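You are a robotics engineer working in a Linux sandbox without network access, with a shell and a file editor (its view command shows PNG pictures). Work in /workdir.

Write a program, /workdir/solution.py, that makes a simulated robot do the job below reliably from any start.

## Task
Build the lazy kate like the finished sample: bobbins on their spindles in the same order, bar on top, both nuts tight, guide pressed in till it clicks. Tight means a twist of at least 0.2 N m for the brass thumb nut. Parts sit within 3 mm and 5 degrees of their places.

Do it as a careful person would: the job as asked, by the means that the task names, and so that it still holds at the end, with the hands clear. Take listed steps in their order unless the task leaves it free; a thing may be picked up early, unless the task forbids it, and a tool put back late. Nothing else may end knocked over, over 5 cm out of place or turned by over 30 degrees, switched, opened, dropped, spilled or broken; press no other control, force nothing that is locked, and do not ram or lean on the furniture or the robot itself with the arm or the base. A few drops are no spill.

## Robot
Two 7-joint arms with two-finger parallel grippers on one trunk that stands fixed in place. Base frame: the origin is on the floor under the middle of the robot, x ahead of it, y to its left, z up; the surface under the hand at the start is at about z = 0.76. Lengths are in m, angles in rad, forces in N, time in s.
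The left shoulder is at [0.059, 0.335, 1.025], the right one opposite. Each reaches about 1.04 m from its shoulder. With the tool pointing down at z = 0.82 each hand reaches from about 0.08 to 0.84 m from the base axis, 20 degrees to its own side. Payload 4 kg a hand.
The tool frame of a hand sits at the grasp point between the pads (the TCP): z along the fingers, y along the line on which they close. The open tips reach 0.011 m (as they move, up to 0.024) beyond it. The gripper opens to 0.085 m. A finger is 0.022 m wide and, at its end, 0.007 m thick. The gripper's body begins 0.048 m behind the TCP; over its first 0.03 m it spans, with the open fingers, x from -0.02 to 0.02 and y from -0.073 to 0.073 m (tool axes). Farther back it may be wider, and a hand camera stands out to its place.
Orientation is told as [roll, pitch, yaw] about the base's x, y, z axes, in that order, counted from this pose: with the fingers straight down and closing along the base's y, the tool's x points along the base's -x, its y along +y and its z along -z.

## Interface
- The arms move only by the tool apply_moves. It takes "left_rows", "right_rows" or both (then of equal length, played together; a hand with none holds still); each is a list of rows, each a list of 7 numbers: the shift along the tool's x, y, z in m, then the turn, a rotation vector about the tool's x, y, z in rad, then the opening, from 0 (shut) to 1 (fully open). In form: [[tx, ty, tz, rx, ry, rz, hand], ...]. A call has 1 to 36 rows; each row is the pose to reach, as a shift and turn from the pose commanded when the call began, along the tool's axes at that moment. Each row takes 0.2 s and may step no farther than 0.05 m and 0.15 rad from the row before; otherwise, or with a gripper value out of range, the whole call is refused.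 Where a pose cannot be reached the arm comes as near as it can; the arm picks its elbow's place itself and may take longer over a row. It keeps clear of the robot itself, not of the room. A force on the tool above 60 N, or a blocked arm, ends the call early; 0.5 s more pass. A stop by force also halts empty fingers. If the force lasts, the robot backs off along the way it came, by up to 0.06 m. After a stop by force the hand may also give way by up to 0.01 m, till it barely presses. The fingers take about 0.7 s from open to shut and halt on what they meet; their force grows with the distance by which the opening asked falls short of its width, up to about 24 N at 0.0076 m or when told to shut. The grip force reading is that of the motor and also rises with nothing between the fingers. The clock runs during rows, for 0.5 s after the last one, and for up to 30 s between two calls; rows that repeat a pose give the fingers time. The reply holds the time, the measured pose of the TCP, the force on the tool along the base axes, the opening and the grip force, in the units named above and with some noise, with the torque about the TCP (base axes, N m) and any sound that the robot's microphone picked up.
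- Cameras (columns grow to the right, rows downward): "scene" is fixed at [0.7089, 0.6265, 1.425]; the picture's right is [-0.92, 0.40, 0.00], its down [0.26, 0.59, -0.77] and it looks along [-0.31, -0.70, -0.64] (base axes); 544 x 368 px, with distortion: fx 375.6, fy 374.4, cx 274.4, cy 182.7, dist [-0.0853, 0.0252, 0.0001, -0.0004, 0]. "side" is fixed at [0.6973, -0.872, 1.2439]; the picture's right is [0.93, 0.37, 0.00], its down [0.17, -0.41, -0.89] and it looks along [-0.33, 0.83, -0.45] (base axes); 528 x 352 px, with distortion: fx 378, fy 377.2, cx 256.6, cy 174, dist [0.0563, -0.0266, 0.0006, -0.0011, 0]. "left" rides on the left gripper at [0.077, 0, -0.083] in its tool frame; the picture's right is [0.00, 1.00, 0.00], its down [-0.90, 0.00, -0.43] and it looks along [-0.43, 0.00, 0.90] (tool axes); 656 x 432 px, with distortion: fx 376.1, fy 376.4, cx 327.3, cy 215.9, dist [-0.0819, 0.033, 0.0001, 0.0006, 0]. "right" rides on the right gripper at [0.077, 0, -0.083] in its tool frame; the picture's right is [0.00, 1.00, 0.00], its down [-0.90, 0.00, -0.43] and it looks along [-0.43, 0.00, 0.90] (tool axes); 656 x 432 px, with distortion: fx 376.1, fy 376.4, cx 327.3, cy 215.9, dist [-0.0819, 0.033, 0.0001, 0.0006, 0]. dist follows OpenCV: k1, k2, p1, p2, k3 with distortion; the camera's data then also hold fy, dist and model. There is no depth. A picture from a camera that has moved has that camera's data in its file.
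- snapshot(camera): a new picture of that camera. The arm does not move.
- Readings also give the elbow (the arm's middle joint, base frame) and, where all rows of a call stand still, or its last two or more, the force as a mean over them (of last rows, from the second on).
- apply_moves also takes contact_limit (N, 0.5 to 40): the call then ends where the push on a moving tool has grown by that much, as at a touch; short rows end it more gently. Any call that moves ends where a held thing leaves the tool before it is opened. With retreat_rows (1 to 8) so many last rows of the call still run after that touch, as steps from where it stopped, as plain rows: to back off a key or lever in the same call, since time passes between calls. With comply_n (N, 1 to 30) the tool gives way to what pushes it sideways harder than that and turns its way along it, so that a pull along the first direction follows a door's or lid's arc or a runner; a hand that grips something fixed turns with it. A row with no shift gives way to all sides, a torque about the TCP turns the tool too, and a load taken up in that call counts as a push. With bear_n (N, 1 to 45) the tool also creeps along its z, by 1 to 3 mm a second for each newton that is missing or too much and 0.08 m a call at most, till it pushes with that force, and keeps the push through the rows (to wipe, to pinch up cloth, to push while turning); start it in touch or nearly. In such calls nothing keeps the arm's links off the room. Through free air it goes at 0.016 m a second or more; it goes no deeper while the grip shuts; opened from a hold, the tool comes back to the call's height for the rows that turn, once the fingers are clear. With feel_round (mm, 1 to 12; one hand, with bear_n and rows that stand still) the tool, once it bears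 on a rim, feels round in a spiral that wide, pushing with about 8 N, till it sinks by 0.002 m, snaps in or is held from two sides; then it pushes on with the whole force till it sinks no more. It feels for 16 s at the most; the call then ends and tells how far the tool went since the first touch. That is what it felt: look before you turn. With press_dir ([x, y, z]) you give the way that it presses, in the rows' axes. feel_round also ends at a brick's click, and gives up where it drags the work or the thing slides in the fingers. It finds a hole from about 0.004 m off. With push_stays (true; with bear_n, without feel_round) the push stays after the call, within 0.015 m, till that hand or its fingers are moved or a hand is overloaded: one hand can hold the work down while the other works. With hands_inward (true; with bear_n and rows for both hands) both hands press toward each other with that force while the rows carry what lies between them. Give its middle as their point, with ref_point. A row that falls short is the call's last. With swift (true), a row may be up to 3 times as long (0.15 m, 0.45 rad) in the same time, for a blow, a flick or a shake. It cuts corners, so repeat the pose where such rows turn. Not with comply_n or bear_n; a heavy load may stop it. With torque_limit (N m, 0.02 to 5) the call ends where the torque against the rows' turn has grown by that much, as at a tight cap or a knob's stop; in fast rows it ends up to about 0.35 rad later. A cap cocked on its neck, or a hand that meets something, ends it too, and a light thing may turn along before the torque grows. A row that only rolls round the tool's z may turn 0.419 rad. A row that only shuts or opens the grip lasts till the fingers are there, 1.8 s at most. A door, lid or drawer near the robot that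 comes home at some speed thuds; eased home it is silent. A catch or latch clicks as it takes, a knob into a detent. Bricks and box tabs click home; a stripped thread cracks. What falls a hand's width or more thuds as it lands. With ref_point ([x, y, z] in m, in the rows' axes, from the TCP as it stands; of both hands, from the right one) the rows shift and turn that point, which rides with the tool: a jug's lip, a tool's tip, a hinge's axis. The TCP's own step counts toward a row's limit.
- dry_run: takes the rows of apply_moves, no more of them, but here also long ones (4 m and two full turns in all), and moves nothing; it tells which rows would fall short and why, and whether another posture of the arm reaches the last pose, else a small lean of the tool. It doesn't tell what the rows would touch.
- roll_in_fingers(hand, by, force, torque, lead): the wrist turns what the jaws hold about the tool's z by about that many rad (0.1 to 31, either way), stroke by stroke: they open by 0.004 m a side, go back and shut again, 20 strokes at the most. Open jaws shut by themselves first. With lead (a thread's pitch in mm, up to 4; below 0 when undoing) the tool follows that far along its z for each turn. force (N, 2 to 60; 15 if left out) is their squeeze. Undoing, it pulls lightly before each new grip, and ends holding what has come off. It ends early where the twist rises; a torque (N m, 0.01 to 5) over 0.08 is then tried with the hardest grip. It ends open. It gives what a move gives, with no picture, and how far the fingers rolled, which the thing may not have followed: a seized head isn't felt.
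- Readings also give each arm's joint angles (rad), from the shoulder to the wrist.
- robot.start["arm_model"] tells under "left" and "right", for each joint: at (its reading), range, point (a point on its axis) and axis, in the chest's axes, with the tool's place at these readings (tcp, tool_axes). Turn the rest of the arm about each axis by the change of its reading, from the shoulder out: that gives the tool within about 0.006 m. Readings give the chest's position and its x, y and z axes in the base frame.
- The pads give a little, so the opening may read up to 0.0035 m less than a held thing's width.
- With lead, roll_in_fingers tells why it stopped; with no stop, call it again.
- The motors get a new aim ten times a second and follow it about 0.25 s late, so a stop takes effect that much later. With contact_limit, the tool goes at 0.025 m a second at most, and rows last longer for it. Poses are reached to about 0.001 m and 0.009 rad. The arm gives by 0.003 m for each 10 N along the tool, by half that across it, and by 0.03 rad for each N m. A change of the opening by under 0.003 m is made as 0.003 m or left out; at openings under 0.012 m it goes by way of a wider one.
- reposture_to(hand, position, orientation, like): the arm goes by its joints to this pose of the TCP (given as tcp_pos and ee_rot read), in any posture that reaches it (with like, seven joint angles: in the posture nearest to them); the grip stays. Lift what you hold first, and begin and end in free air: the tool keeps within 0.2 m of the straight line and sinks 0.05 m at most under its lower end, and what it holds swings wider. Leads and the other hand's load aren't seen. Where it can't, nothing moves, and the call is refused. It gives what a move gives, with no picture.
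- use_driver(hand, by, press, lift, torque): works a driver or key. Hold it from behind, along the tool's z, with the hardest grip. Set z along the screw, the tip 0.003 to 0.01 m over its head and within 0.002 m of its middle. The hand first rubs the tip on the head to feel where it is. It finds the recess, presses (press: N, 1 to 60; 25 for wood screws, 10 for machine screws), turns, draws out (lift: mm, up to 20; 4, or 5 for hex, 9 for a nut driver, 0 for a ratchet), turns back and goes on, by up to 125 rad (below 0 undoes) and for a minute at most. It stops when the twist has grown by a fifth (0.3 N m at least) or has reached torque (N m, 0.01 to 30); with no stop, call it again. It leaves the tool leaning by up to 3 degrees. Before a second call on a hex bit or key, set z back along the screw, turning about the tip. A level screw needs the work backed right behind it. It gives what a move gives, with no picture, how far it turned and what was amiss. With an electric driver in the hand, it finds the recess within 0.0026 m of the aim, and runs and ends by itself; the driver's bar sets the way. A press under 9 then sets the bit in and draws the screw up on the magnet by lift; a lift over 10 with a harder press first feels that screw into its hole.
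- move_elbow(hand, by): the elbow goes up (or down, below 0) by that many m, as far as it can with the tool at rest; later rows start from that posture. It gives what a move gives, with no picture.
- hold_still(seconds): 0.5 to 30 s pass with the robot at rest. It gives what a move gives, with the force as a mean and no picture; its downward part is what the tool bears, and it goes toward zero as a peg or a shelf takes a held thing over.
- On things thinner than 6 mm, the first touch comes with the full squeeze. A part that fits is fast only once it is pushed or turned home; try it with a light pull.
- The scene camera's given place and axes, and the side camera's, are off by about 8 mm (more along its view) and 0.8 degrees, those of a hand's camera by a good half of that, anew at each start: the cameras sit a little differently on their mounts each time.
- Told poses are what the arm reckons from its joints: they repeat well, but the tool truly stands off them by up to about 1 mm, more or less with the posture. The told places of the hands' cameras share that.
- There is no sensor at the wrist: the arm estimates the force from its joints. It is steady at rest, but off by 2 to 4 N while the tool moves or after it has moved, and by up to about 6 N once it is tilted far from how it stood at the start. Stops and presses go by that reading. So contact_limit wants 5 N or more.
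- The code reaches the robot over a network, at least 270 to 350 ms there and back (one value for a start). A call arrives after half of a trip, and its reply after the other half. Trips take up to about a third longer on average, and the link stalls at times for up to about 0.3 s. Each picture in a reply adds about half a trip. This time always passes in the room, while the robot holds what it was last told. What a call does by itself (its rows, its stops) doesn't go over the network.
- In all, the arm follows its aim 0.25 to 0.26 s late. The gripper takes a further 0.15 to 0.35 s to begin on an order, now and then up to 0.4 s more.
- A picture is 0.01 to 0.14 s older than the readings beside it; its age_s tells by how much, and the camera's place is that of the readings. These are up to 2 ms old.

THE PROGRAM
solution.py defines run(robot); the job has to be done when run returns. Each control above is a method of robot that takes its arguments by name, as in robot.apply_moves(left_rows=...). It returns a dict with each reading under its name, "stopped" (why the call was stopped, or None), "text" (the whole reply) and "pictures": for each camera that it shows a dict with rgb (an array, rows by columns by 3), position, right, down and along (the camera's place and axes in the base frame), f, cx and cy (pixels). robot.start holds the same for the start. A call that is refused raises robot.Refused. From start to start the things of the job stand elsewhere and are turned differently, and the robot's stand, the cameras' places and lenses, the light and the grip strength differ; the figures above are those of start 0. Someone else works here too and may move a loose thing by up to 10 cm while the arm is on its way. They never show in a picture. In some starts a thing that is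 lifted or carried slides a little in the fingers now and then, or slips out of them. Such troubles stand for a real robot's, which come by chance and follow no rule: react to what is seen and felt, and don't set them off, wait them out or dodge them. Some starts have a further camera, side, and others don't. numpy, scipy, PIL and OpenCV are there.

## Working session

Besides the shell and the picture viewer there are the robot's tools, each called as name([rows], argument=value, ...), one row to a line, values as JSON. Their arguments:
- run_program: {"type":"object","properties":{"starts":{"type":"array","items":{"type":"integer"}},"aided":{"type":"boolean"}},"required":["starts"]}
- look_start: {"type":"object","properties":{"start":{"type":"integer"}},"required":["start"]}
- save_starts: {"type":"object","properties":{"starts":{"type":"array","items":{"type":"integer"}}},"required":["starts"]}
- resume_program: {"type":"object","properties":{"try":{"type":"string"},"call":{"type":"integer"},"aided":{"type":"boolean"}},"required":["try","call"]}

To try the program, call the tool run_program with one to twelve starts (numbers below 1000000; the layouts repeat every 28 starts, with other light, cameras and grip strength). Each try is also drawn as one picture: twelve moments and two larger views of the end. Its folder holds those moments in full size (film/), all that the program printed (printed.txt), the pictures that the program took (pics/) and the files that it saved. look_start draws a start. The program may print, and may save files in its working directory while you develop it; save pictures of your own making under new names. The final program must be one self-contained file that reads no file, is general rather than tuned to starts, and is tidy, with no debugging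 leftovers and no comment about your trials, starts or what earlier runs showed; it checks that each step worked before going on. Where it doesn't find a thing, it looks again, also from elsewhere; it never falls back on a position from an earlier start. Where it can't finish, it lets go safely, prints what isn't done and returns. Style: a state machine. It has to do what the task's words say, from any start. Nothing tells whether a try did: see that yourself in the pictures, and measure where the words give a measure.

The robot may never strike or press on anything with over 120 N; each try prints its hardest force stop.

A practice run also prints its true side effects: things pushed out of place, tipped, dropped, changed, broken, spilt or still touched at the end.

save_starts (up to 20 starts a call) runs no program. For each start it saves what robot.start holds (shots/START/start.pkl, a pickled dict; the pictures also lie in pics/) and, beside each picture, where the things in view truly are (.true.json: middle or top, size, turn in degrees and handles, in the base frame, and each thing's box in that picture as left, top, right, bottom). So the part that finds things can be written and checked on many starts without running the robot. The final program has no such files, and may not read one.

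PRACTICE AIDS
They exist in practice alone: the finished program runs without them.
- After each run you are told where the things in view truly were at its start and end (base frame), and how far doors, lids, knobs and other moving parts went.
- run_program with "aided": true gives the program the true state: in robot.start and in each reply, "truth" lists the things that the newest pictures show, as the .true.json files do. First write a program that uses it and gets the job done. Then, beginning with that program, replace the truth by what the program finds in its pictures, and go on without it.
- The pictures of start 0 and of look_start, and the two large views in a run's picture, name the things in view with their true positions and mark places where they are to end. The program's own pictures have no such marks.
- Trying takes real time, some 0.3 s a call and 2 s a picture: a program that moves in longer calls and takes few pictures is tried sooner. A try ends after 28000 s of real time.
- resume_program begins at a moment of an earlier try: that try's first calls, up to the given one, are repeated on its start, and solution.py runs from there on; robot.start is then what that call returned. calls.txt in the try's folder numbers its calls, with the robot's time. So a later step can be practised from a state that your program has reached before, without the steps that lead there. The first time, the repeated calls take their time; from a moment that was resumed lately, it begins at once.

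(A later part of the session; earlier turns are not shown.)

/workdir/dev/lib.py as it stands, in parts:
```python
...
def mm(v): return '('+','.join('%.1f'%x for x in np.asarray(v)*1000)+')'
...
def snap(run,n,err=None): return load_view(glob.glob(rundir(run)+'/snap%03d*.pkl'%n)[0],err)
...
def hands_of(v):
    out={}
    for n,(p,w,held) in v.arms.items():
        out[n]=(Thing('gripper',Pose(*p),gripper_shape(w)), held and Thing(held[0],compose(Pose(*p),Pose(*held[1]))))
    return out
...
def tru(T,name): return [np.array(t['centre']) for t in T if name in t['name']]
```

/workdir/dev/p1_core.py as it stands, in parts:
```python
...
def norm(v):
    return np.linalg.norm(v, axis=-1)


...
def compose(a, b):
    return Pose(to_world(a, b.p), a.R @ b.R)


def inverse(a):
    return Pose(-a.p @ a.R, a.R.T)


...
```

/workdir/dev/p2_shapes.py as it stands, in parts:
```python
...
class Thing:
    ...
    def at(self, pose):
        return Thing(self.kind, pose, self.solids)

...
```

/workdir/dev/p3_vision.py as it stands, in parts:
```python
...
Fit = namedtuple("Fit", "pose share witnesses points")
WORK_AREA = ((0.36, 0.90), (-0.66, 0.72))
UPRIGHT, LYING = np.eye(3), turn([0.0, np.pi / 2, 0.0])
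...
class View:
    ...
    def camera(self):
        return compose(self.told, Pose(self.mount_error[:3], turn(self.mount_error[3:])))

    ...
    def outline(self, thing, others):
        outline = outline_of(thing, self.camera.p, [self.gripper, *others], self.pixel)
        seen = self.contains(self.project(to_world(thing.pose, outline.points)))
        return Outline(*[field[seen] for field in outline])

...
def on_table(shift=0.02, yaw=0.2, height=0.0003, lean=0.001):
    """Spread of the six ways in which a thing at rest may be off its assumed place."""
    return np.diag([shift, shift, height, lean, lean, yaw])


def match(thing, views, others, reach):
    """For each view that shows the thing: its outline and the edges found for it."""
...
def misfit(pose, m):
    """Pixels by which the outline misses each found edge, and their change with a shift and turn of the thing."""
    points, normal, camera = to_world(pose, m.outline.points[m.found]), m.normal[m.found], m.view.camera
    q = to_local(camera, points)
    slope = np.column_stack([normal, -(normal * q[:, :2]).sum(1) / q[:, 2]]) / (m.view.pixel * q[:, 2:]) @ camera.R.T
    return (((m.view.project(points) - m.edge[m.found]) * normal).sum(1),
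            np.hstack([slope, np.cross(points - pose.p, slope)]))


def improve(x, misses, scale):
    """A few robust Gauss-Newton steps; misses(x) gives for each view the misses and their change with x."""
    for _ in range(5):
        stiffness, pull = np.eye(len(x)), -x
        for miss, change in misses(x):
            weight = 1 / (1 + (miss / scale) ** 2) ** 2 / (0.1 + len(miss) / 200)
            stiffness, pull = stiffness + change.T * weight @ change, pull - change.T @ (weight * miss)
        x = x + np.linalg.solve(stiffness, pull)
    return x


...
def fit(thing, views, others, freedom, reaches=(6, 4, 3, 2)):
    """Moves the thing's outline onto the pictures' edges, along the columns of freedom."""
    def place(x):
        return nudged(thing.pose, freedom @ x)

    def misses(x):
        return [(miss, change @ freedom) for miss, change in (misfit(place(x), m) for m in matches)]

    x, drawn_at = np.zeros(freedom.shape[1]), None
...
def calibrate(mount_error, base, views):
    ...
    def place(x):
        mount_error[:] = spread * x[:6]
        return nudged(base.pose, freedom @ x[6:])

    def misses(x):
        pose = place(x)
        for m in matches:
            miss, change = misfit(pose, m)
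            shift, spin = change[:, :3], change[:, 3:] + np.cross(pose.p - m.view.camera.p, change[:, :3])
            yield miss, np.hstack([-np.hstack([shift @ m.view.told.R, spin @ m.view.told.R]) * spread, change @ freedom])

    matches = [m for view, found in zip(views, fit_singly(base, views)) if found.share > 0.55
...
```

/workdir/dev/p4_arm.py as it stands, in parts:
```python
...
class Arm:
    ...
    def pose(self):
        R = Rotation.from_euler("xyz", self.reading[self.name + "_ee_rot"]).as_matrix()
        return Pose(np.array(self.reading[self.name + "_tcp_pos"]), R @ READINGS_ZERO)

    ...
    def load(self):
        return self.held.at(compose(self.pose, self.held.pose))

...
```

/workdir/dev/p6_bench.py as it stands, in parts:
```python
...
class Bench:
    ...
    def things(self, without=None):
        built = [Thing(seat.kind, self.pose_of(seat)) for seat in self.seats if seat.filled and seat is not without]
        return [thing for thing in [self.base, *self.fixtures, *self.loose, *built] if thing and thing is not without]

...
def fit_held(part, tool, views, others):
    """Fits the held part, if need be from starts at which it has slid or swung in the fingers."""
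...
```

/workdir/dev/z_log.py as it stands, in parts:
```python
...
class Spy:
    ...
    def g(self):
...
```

View /workdir/tmp/m.png

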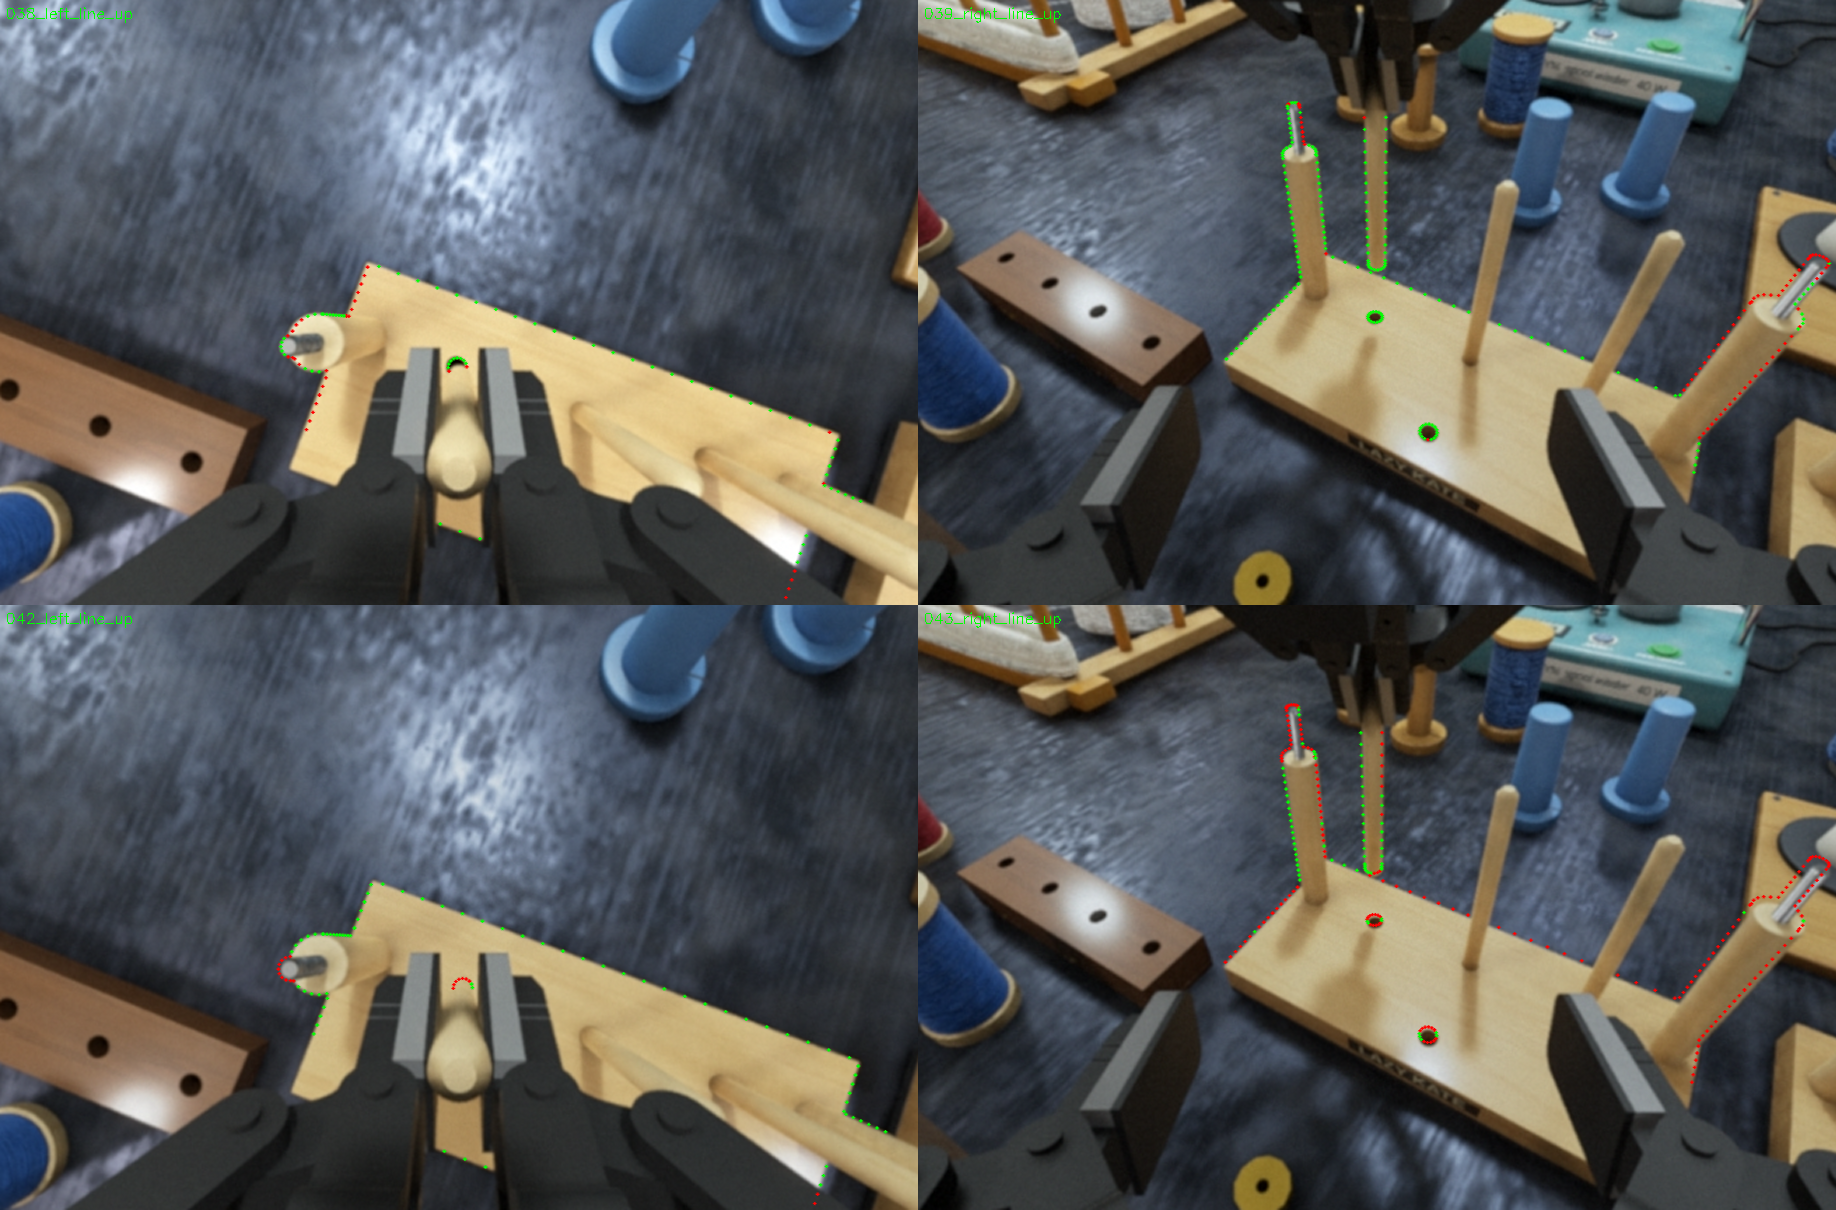

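```bash
cd /workdir && grep -rh -i -e "fall short" -e "dry" runs/*/printed.txt 2>/dev/null | cut -c1-400 | sort | uniq | head -8; cat runs/016_start28/log.txt | grep -v -e 'fit base' -e RELEASE -e CHOOSE -e CARRY -e LINE_UP -e CHECK -e PICK | cut -c1-170 | sed -n 5,70p; ls runs/016_start28 | head -5; sed -n 1,3p runs/016_start28/calls.txt | cut -c1-200; nproc
```

```text
{'stopped': None, 'text': 'right hand would fall short: row 3 (row 3: joint 4 at its end (1 is at the shoulder); short by 0.244 m and 0.96 rad; no clear posture reaches the last pose from here)', 'right hand would fall short': 'row 3 (row 3: joint 4 at its end (1 is at the shoulder); short by 0.244 m and 0.96 rad; no clear posture reaches the last pose from here)', 'pictures': {}}
[26 66s]    calib 4 share 0.91 [-0.0052  0.0008 -0.0085 -0.0063  0.0041  0.0023] err(0.9,0.4,0.0) tilt 0/0.1
[26 66s] SURVEY right spindle
[43 95s]     stock bas (1.2,0.6,0.0) | sam (0.7,0.3,0.0) | sta (-0.5,1.5,0.9) | bob (0.7,2.1,1.2) | bob (0.3,1.8,-0.2) | bob (0.4,2.1,2.1) | bar (-0.3,0.7,-0.3) | spi (1.
[43 95s]    plan right spindle left cost 0.2 from [0.6287 0.3035 0.8405] tilt 0.50 az -0.26 -> -1.20
[45 114s]    fit spindle [18] share 0.90 n59 moved (0.1,1.4,-0.1) err(0.9,1.9,0.4) tilt 0/0.6
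[52 127s]    width 0.01 40.3
[56 138s]    held spindle [19, 20] share 0.82 n39 moved (0.0,0.5,-0.4) rot [0.012, -0.011, 0.006] err(1.3,0.8,0.8) tilt 1/1.3
[57 141s] INSERT right spindle
[58 143s]    left 0.0 F [ 0.9 -0.5  1.3]
[62 147s]    fit spindle [21, 22] share 0.90 n31 moved (0.5,0.1,0.7) err(2.0,1.4,2.5) tilt 1/0.3
[62 147s]    plan middle spindle left cost 0.1 from [0.6432 0.2553 0.8404] tilt 0.50 az -0.26 -> -0.67
[65 157s]    fit spindle [23] share 0.92 n59 moved (0.8,3.7,-0.2) err(2.0,2.0,0.1) tilt 0/0.8
[69 166s]    width 0.0096 40.5
[73 176s]    held spindle [24, 25] share 0.91 n35 moved (-0.6,1.6,-1.7) rot [0.006, -0.021, 0.003] err(0.8,1.4,-1.1) tilt 1/1.1
[77 183s] INSERT middle spindle
[78 185s]    left -0.6 F [ 1.5 -1.5  0.4]
[82 189s]    fit spindle [26, 27] share 0.97 n34 moved (-0.5,-0.8,0.3) err(1.1,1.4,2.3) tilt 0/0.3
[82 189s]    plan left spindle right cost 0.5 from [0.6588 0.2084 0.8411] tilt 0.50 az 0.79 -> 1.28
[85 201s]    fit spindle [28] share 0.64 n61 moved (0.0,4.1,-0.0) err(1.8,1.5,1.0) tilt 0/1.1
[89 210s]    width 0.01 40.6
[91 220s]    call left {} p [0.4721, 0.0872, 1.1005] F [0.1, -3.1, -1.1] M [0.38, -0.28, 0.28] w 0.0852 None  SHORT
[91 220s] !! FAILED carry StepFailed('the left hand fell short')
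[91 220s] RECOVER left spindle
[96 238s] SURVEY left spindle
[113 270s]     stock bas (1.0,0.8,0.0) | sam (0.7,0.3,0.0) | sta (0.2,1.6,1.1) | bob (0.5,2.4,1.2) | bob (0.1,2.1,-0.4) | bob (1.0,2.3,0.7) | bar (-0.3,0.9,0.2) | spi (3.
[113 270s]    plan left spindle right cost 0.5 from [0.6581 0.2147 0.8399] tilt 0.50 az 0.79 -> 1.19
[116 290s]    fit spindle [37] share 0.90 n58 moved (-2.5,-3.2,-0.2) err(0.5,1.5,-0.3) tilt 3/3.3
[122 302s]    width 0.01 41.3
[124 310s]    call left {} p [0.4683, 0.1172, 1.1004] F [0.2, -3.2, -0.2] M [0.46, -0.2, 0.42] w 0.0852 None  SHORT
[124 310s] !! FAILED carry StepFailed('the left hand fell short')
[124 310s] RECOVER left spindle
[129 328s] SURVEY left spindle
[146 360s]     stock bas (0.8,0.6,0.0) | sam (0.6,0.3,0.0) | sta (-0.4,1.9,1.0) | bob (0.1,1.6,-0.1) | bob (0.3,2.7,2.5) | bob (0.7,2.4,2.1) | bar (-0.3,0.8,0.5) | spi (1
[146 360s]    plan left spindle right cost 0.4 from [0.6551 0.2103 0.8407] tilt 0.50 az 0.79 -> 1.29
[149 380s]    fit spindle [46] share 1.00 n61 moved (-0.5,-0.0,0.3) err(0.6,-0.7,1.0) tilt 3/2.0
[155 392s]    width 0.01 40.5
[157 401s]    call left {} p [0.4692, 0.0951, 1.0993] F [-1.7, -3.8, -1.7] M [0.56, -0.44, 0.39] w 0.0852 None  SHORT
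[157 401s] !! FAILED carry StepFailed('the left hand fell short')
[157 401s] RECOVER left spindle
[160 414s]    call right {'contact_limit': 7} p [0.6508, 0.2077, 0.9161] F [0.0, 0.4, 3.5] M [-0.12, 0.11, 0.14] w 0.01 stopped in row 12 (right hand): the force on the t
[162 418s] SURVEY left spindle
[179 449s]     stock bas (1.3,0.6,0.0) | sam (0.2,0.3,0.0) | sta (0.4,2.1,0.4) | bob (0.5,2.1,1.5) | bob (0.3,1.9,0.3) | bob (1.2,1.9,1.3) | bar (-0.3,0.7,0.1) | spi (-14
[179 449s]    plan left spindle right cost 1.6 from [ 0.6207 -0.1546  0.8734] tilt 0.50 az -0.52 -> 1.33
[182 470s]    fit spindle [55] share 0.00 n0 moved (0.0,0.0,0.0) err(-14.3,-26.6,30.4) tilt 0/1.7
[182 470s] !! FAILED pick StepFailed('the part is not where it was')
[182 470s] RECOVER left spindle
[183 472s] SURVEY left spindle
[200 502s]     stock bas (0.8,1.0,0.0) | sam (0.7,0.3,0.0) | sta (-0.0,2.5,1.0) | bob (-0.1,2.4,0.9) | bob (0.4,2.8,1.8) | bob (0.7,2.7,2.1) | bar (-0.3,1.0,0.4) | spi (1
[200 502s]    plan left spindle right cost 0.6 from [0.656  0.2172 0.8404] tilt 0.62 az 0.79 -> 1.50
[203 524s]    fit spindle [64] share 0.99 n68 moved (-0.6,-0.6,0.1) err(0.4,0.6,0.4) tilt 0/0.6
[208 534s]    width 0.01 40.9
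[212 547s]    held spindle [65, 66] share 0.63 n41 moved (-0.6,-0.3,1.1) rot [0.007, 0.004, 0.005] err(-1.1,0.4,1.9) tilt 1/0.3
[213 550s] INSERT left spindle
[214 553s]    left 1.4 F [ 0.5 -0.2  3. ]
[218 557s]    fit spindle [67, 68] share 0.28 n64 moved (-1.1,-0.8,2.5) err(-1.0,-0.4,2.0) tilt 0/0.5
[218 557s] !! FAILED check StepFailed('the part does not sit in its place')
[218 557s] RECOVER left spindle
[220 562s] SURVEY left spindle
[238 597s]     stock bas (0.7,0.6,0.0) | sam (0.5,0.4,0.0) | sta (-0.2,1.1,0.4) | bob (-0.4,2.0,0.6) | bob (0.3,1.6,0.7) | bob (-0.2,1.5,0.0) | bar (-0.2,0.9,0.2) | spi (
[238 597s]    plan left spindle right cost 0.9 from [0.6208 0.0445 0.8695] tilt 0.50 az 0.52 -> 1.31
[241 618s]    fit spindle [77] share 0.00 n0 moved (0.0,0.0,0.0) err(-14.2,36.5,26.5) tilt 0/0.1
[241 618s] !! FAILED pick StepFailed('the part is not where it was')
[241 618s] RECOVER left spindle
[242 621s] SURVEY left spindle
[259 651s]     stock bas (0.9,0.6,0.0) | sta (0.5,1.5,0.4) | bob (0.3,1.8,0.2) | bob (-0.1,1.6,0.4) | bob (0.7,2.0,0.9) | bar (-0.1,0.7,0.1) | spi (-11.0,13.8,26.9) | nut
[259 651s]    plan left spindle right cost 0.4 from [0.624  0.0218 0.8699] tilt 0.50 az 1.31 -> 1.14
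calls.txt
film
film.png
log.txt
pics
1 1.1 s apply_moves
2 8.0 s reposture_to
3 9.0 s apply_moves
2
```

```bash
cd /workdir && cp -r dev tmp/dev_016 && python - <<'EOF'
import re
def sub(path, old, new, count=1):
    s = open(path).read()
    assert old in s, (path, old[:60])
    open(path, 'w').write(s.replace(old, new, count))

# ---- vision: edge bloom as a nuisance
sub('dev/p3_vision.py', '''    """Pixels by which the outline misses each found edge, and their change with a shift and turn of the thing."""
''', '''    """Pixels by which the outline misses each found edge, their change with the thing's pose, and the bright side."""
''')
sub('dev/p3_vision.py', '''            np.hstack([slope, np.cross(points - pose.p, slope)]))
''', '''            np.hstack([slope, np.cross(points - pose.p, slope)]), np.sign(m.outline.contrast[m.found].sum(1)))
''')
sub('dev/p3_vision.py', '''    """A few robust Gauss-Newton steps; misses(x) gives for each view the misses and their change with x."""
    for _ in range(5):
        stiffness, pull = np.eye(len(x)), -x
        for miss, change in misses(x):
            weight = 1 / (1 + (miss / scale) ** 2) ** 2 / (0.1 + len(miss) / 200)
            stiffness, pull = stiffness + change.T * weight @ change, pull - change.T @ (weight * miss)
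''', '''    """A few robust Gauss-Newton steps on the misfits of some views, in each of which bright things may bloom."""
    for _ in range(5):
        stiffness, pull = np.eye(len(x)), -x
        for miss, change, bright in misses(x):
            weight = 1 / (1 + (miss / scale) ** 2) ** 2 / (0.1 + len(miss) / 200)
            bloom = weight * bright / np.sqrt(weight.sum() + BLOOM ** -2)
            weighted = change.T * weight - np.outer(change.T @ bloom, bloom)
            stiffness, pull = stiffness + weighted @ change, pull - weighted @ miss
''')
sub('dev/p3_vision.py', '''        return [(miss, change @ freedom) for miss, change in (misfit(place(x), m) for m in matches)]
''', '''        return [(miss, change @ freedom, bright) for miss, change, bright in (misfit(place(x), m) for m in matches)]
''')
sub('dev/p3_vision.py', '''            miss, change = misfit(pose, m)
            shift, spin = change[:, :3], change[:, 3:] + np.cross(pose.p - m.view.camera.p, change[:, :3])
            yield miss, np.hstack([-np.hstack([shift @ m.view.told.R, spin @ m.view.told.R]) * spread, change @ freedom])
''', '''            miss, change, bright = misfit(pose, m)
            shift, spin = change[:, :3], change[:, 3:] + np.cross(pose.p - m.view.camera.p, change[:, :3])
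            by_mount = -np.hstack([shift @ m.view.told.R, spin @ m.view.told.R]) * spread
            yield miss, np.hstack([by_mount, change @ freedom]), bright
''')
sub('dev/p3_vision.py', '''WORK_AREA =''', '''BLOOM = 0.8
WORK_AREA =''')
EOF
cat > tmp/t1.py <<'EOF'
exec(open('/workdir/dev/lib.py').read())
def pair(run,n):
    own,side=snap(run,n),snap(run,n+1); H=hands_of(own); g,load=H[own.hand]
    base=own.things[0]; oth=own.things[1:]
    a=fit(base,[side],oth+[g,load],on_table(0.004,0.02,0.0015,0.003),(12,6,3,2)); s=fit(base,[own],oth+[load],on_table(0.003,0.015,0.0007),(10,5,3,2))
    base.pose=s.pose; side.told=compose(compose(base.pose,inverse(a.pose)),side.told)
    r=fit_held(load,g.pose,[own,side],own.things+[g])
    ms=match(load.at(r.pose),[own,side],own.things+[g],2)
    bl=[np.round(np.median(misfit(r.pose,m)[0]*misfit(r.pose,m)[2]),2) for m in ms+match(base,[own,side],oth+[g,load],2)]
    t=min(tru(side.truth,'spindle')+tru(own.truth,'spindle'),key=lambda c:norm(c-r.pose.p))
    print(run,n,'share %.2f'%r.share,'moved',mm(r.pose.p-load.pose.p),'err',mm(r.pose.p-t),'bloom',bl)
for n in (19,24,38,55): pair('016_start30',n)
for n in (19,24,65): pair('016_start28',n)
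EOF
python tmp/t1.py; cat tmp/cal.py; python tmp/cal.py | tail -30
```

```text
016_start30 19 share 0.94 moved (0.4,-0.0,2.8) err (1.1,0.7,2.8) bloom [np.float64(-0.34), np.float64(64.04), np.float64(45.43)]
016_start30 24 share 0.86 moved (-0.5,0.6,2.3) err (1.1,0.5,3.3) bloom [np.float64(-0.22), np.float64(-138.91), np.float64(33.1)]
016_start30 38 share 1.00 moved (-1.0,0.2,1.1) err (-0.4,0.4,0.9) bloom [np.float64(-0.37), np.float64(61.78), np.float64(106.38)]
016_start30 55 share 1.00 moved (-0.9,0.1,0.9) err (0.5,0.7,1.5) bloom [np.float64(-0.34), np.float64(21.61), np.float64(89.0)]
016_start28 19 share 0.87 moved (0.2,0.9,-0.7) err (1.4,1.2,0.6) bloom [np.float64(0.32), np.float64(-0.2), np.float64(27.09), np.float64(39.24)]
016_start28 24 share 0.89 moved (-0.6,1.5,-1.8) err (0.8,1.3,-1.2) bloom [np.float64(0.56), np.float64(-0.12), np.float64(72.99), np.float64(63.68)]
016_start28 65 share 0.58 moved (1.3,-0.4,-1.8) err (0.7,0.3,-1.0) bloom [np.float64(0.36), np.float64(-0.54), np.float64(83.79), np.float64(90.4)]
exec(open('/workdir/dev/lib.py').read())
out={}; Z=[]
for run in RUNS+['014_start28','014_start30']:
    V,T,err=load_run(run); b=tru(T,'kate base')[0]; true=Pose(at_height(b+[0.0215,0,0],TABLE+BOARD),UPRIGHT); t0=time.time(); line=run
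    for h in err:
        C=[v for v in V if v.hand==h and (v.name.endswith('calib') or run[:3]=='014' and int(v.name[:3])>=8)]
        r=calibrate(err[h],Thing('base',true),C)
        line+=' | %s %.2f e%s r%s b%s yaw %.1f'%(h[0],r.share,mm(err[h][:3]),mm(err[h][3:]),mm(r.pose.p-true.p),1000*turn_of(r.pose.R)[2]); Z.append([*err[h],*(r.pose.p-true.p)])
    out[run]=(err,tuple(r.pose)); print(line,'%.1fs'%(time.time()-t0))
pickle.dump(out,open('/workdir/tmp/cal.pkl','wb')); Z=np.array(Z)*1000; print(Z.mean(0).round(1),Z.std(0).round(1))
013_start113 | l 0.90 e(-0.1,0.2,0.6) r(-11.2,7.4,-6.7) b(-0.9,-0.3,-0.1) yaw 3.2 | r 0.94 e(-2.0,2.0,7.4) r(-4.5,3.1,-6.8) b(-1.1,-0.1,-0.3) yaw 5.5 0.3s
013_start114 | l 0.92 e(-1.0,-0.8,-4.3) r(-7.0,2.0,0.1) b(-0.8,-0.8,0.2) yaw -1.3 | r 0.93 e(-1.3,-3.7,5.2) r(4.2,-2.9,6.2) b(-0.7,-0.5,0.1) yaw -2.8 0.3s
013_start116 | l 0.92 e(-3.1,-2.0,-1.8) r(0.5,0.5,3.6) b(-0.3,1.0,0.0) yaw -0.6 | r 0.93 e(-0.4,0.2,10.1) r(-6.1,-5.4,4.4) b(-0.3,-0.3,-0.3) yaw 1.7 0.3s
013_start117 | l 0.92 e(-3.6,0.7,0.2) r(2.0,-4.5,2.1) b(0.4,-0.7,-0.3) yaw -2.8 | r 0.91 e(-0.0,1.8,13.2) r(-5.9,-1.1,1.9) b(-0.8,-0.2,-0.5) yaw 1.9 0.3s
013_start119 | l 0.93 e(1.7,-0.5,4.6) r(2.1,5.7,-14.5) b(-0.0,-1.0,0.0) yaw 0.3 | r 0.94 e(-0.3,3.0,1.3) r(2.0,4.7,0.2) b(0.1,-0.2,-1.3) yaw 3.2 0.3s
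013_start120 | l 0.89 e(0.2,2.9,8.0) r(-7.5,11.2,1.8) b(0.7,-0.1,-0.0) yaw -2.4 | r 0.90 e(-4.5,-0.9,5.6) r(0.9,0.7,4.3) b(0.5,-0.0,0.2) yaw -1.3 0.2s
013_start122 | l 0.88 e(-1.7,0.3,1.2) r(-2.4,-0.3,1.6) b(-0.0,0.6,-0.9) yaw -5.2 | r 0.89 e(0.5,-0.6,-2.7) r(2.6,3.1,-0.5) b(-0.3,-0.1,-0.4) yaw -7.3 0.3s
013_start124 | l 0.94 e(2.0,3.7,-6.8) r(5.7,-3.2,-3.0) b(0.6,-0.9,-0.1) yaw -3.5 | r 0.93 e(-0.1,-2.6,-8.9) r(1.3,6.5,8.9) b(0.2,-0.9,-0.3) yaw -4.5 0.4s
013_start126 | l 0.93 e(-0.4,4.2,0.1) r(-2.3,-7.9,5.1) b(-0.9,-0.7,0.2) yaw -3.1 | r 0.92 e(3.8,-0.1,4.1) r(-7.3,2.3,-2.2) b(-0.3,1.0,-0.7) yaw -2.7 0.3s
013_start128 | l 0.91 e(0.5,-2.4,-0.2) r(-1.1,2.0,10.1) b(-0.7,0.9,-0.5) yaw 0.2 | r 0.91 e(-3.8,-2.8,-2.1) r(-7.5,3.8,-1.9) b(-1.0,0.4,-0.7) yaw 0.7 0.3s
013_start130 | l 0.92 e(-4.7,-0.4,0.2) r(-2.0,3.0,0.6) b(-0.4,1.4,-0.4) yaw -2.1 | r 0.94 e(-1.9,-1.5,3.0) r(3.0,0.4,-7.5) b(1.1,-0.3,0.3) yaw 3.0 0.2s
013_start139 | l 0.90 e(3.1,-0.1,-12.6) r(3.1,6.3,-4.0) b(-0.3,0.5,-0.5) yaw 0.9 | r 0.89 e(2.7,1.3,-8.0) r(-9.6,-12.8,-6.4) b(1.3,0.3,-1.1) yaw 3.8 0.3s
014_start28 | l 0.88 e(-4.4,-2.0,10.3) r(2.1,2.5,0.7) b(1.8,1.7,1.1) yaw -6.8 | r 0.92 e(-4.9,0.6,-8.6) r(-7.0,3.2,0.5) b(0.9,0.5,-0.3) yaw 0.7 0.3s
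014_start30 | l 0.91 e(-0.8,2.7,5.7) r(-14.8,0.2,-0.4) b(0.9,0.6,-0.2) yaw 1.4 | r 0.90 e(0.9,0.2,-8.8) r(-9.7,-0.4,-3.1) b(-0.2,-0.8,-0.8) yaw 1.1 0.3s
[-0.9  0.1  0.6 -2.7  1.1 -0.2 -0.   0.  -0.3] [2.4 2.  6.5 5.3 4.8 5.2 0.8 0.7 0.5]
```

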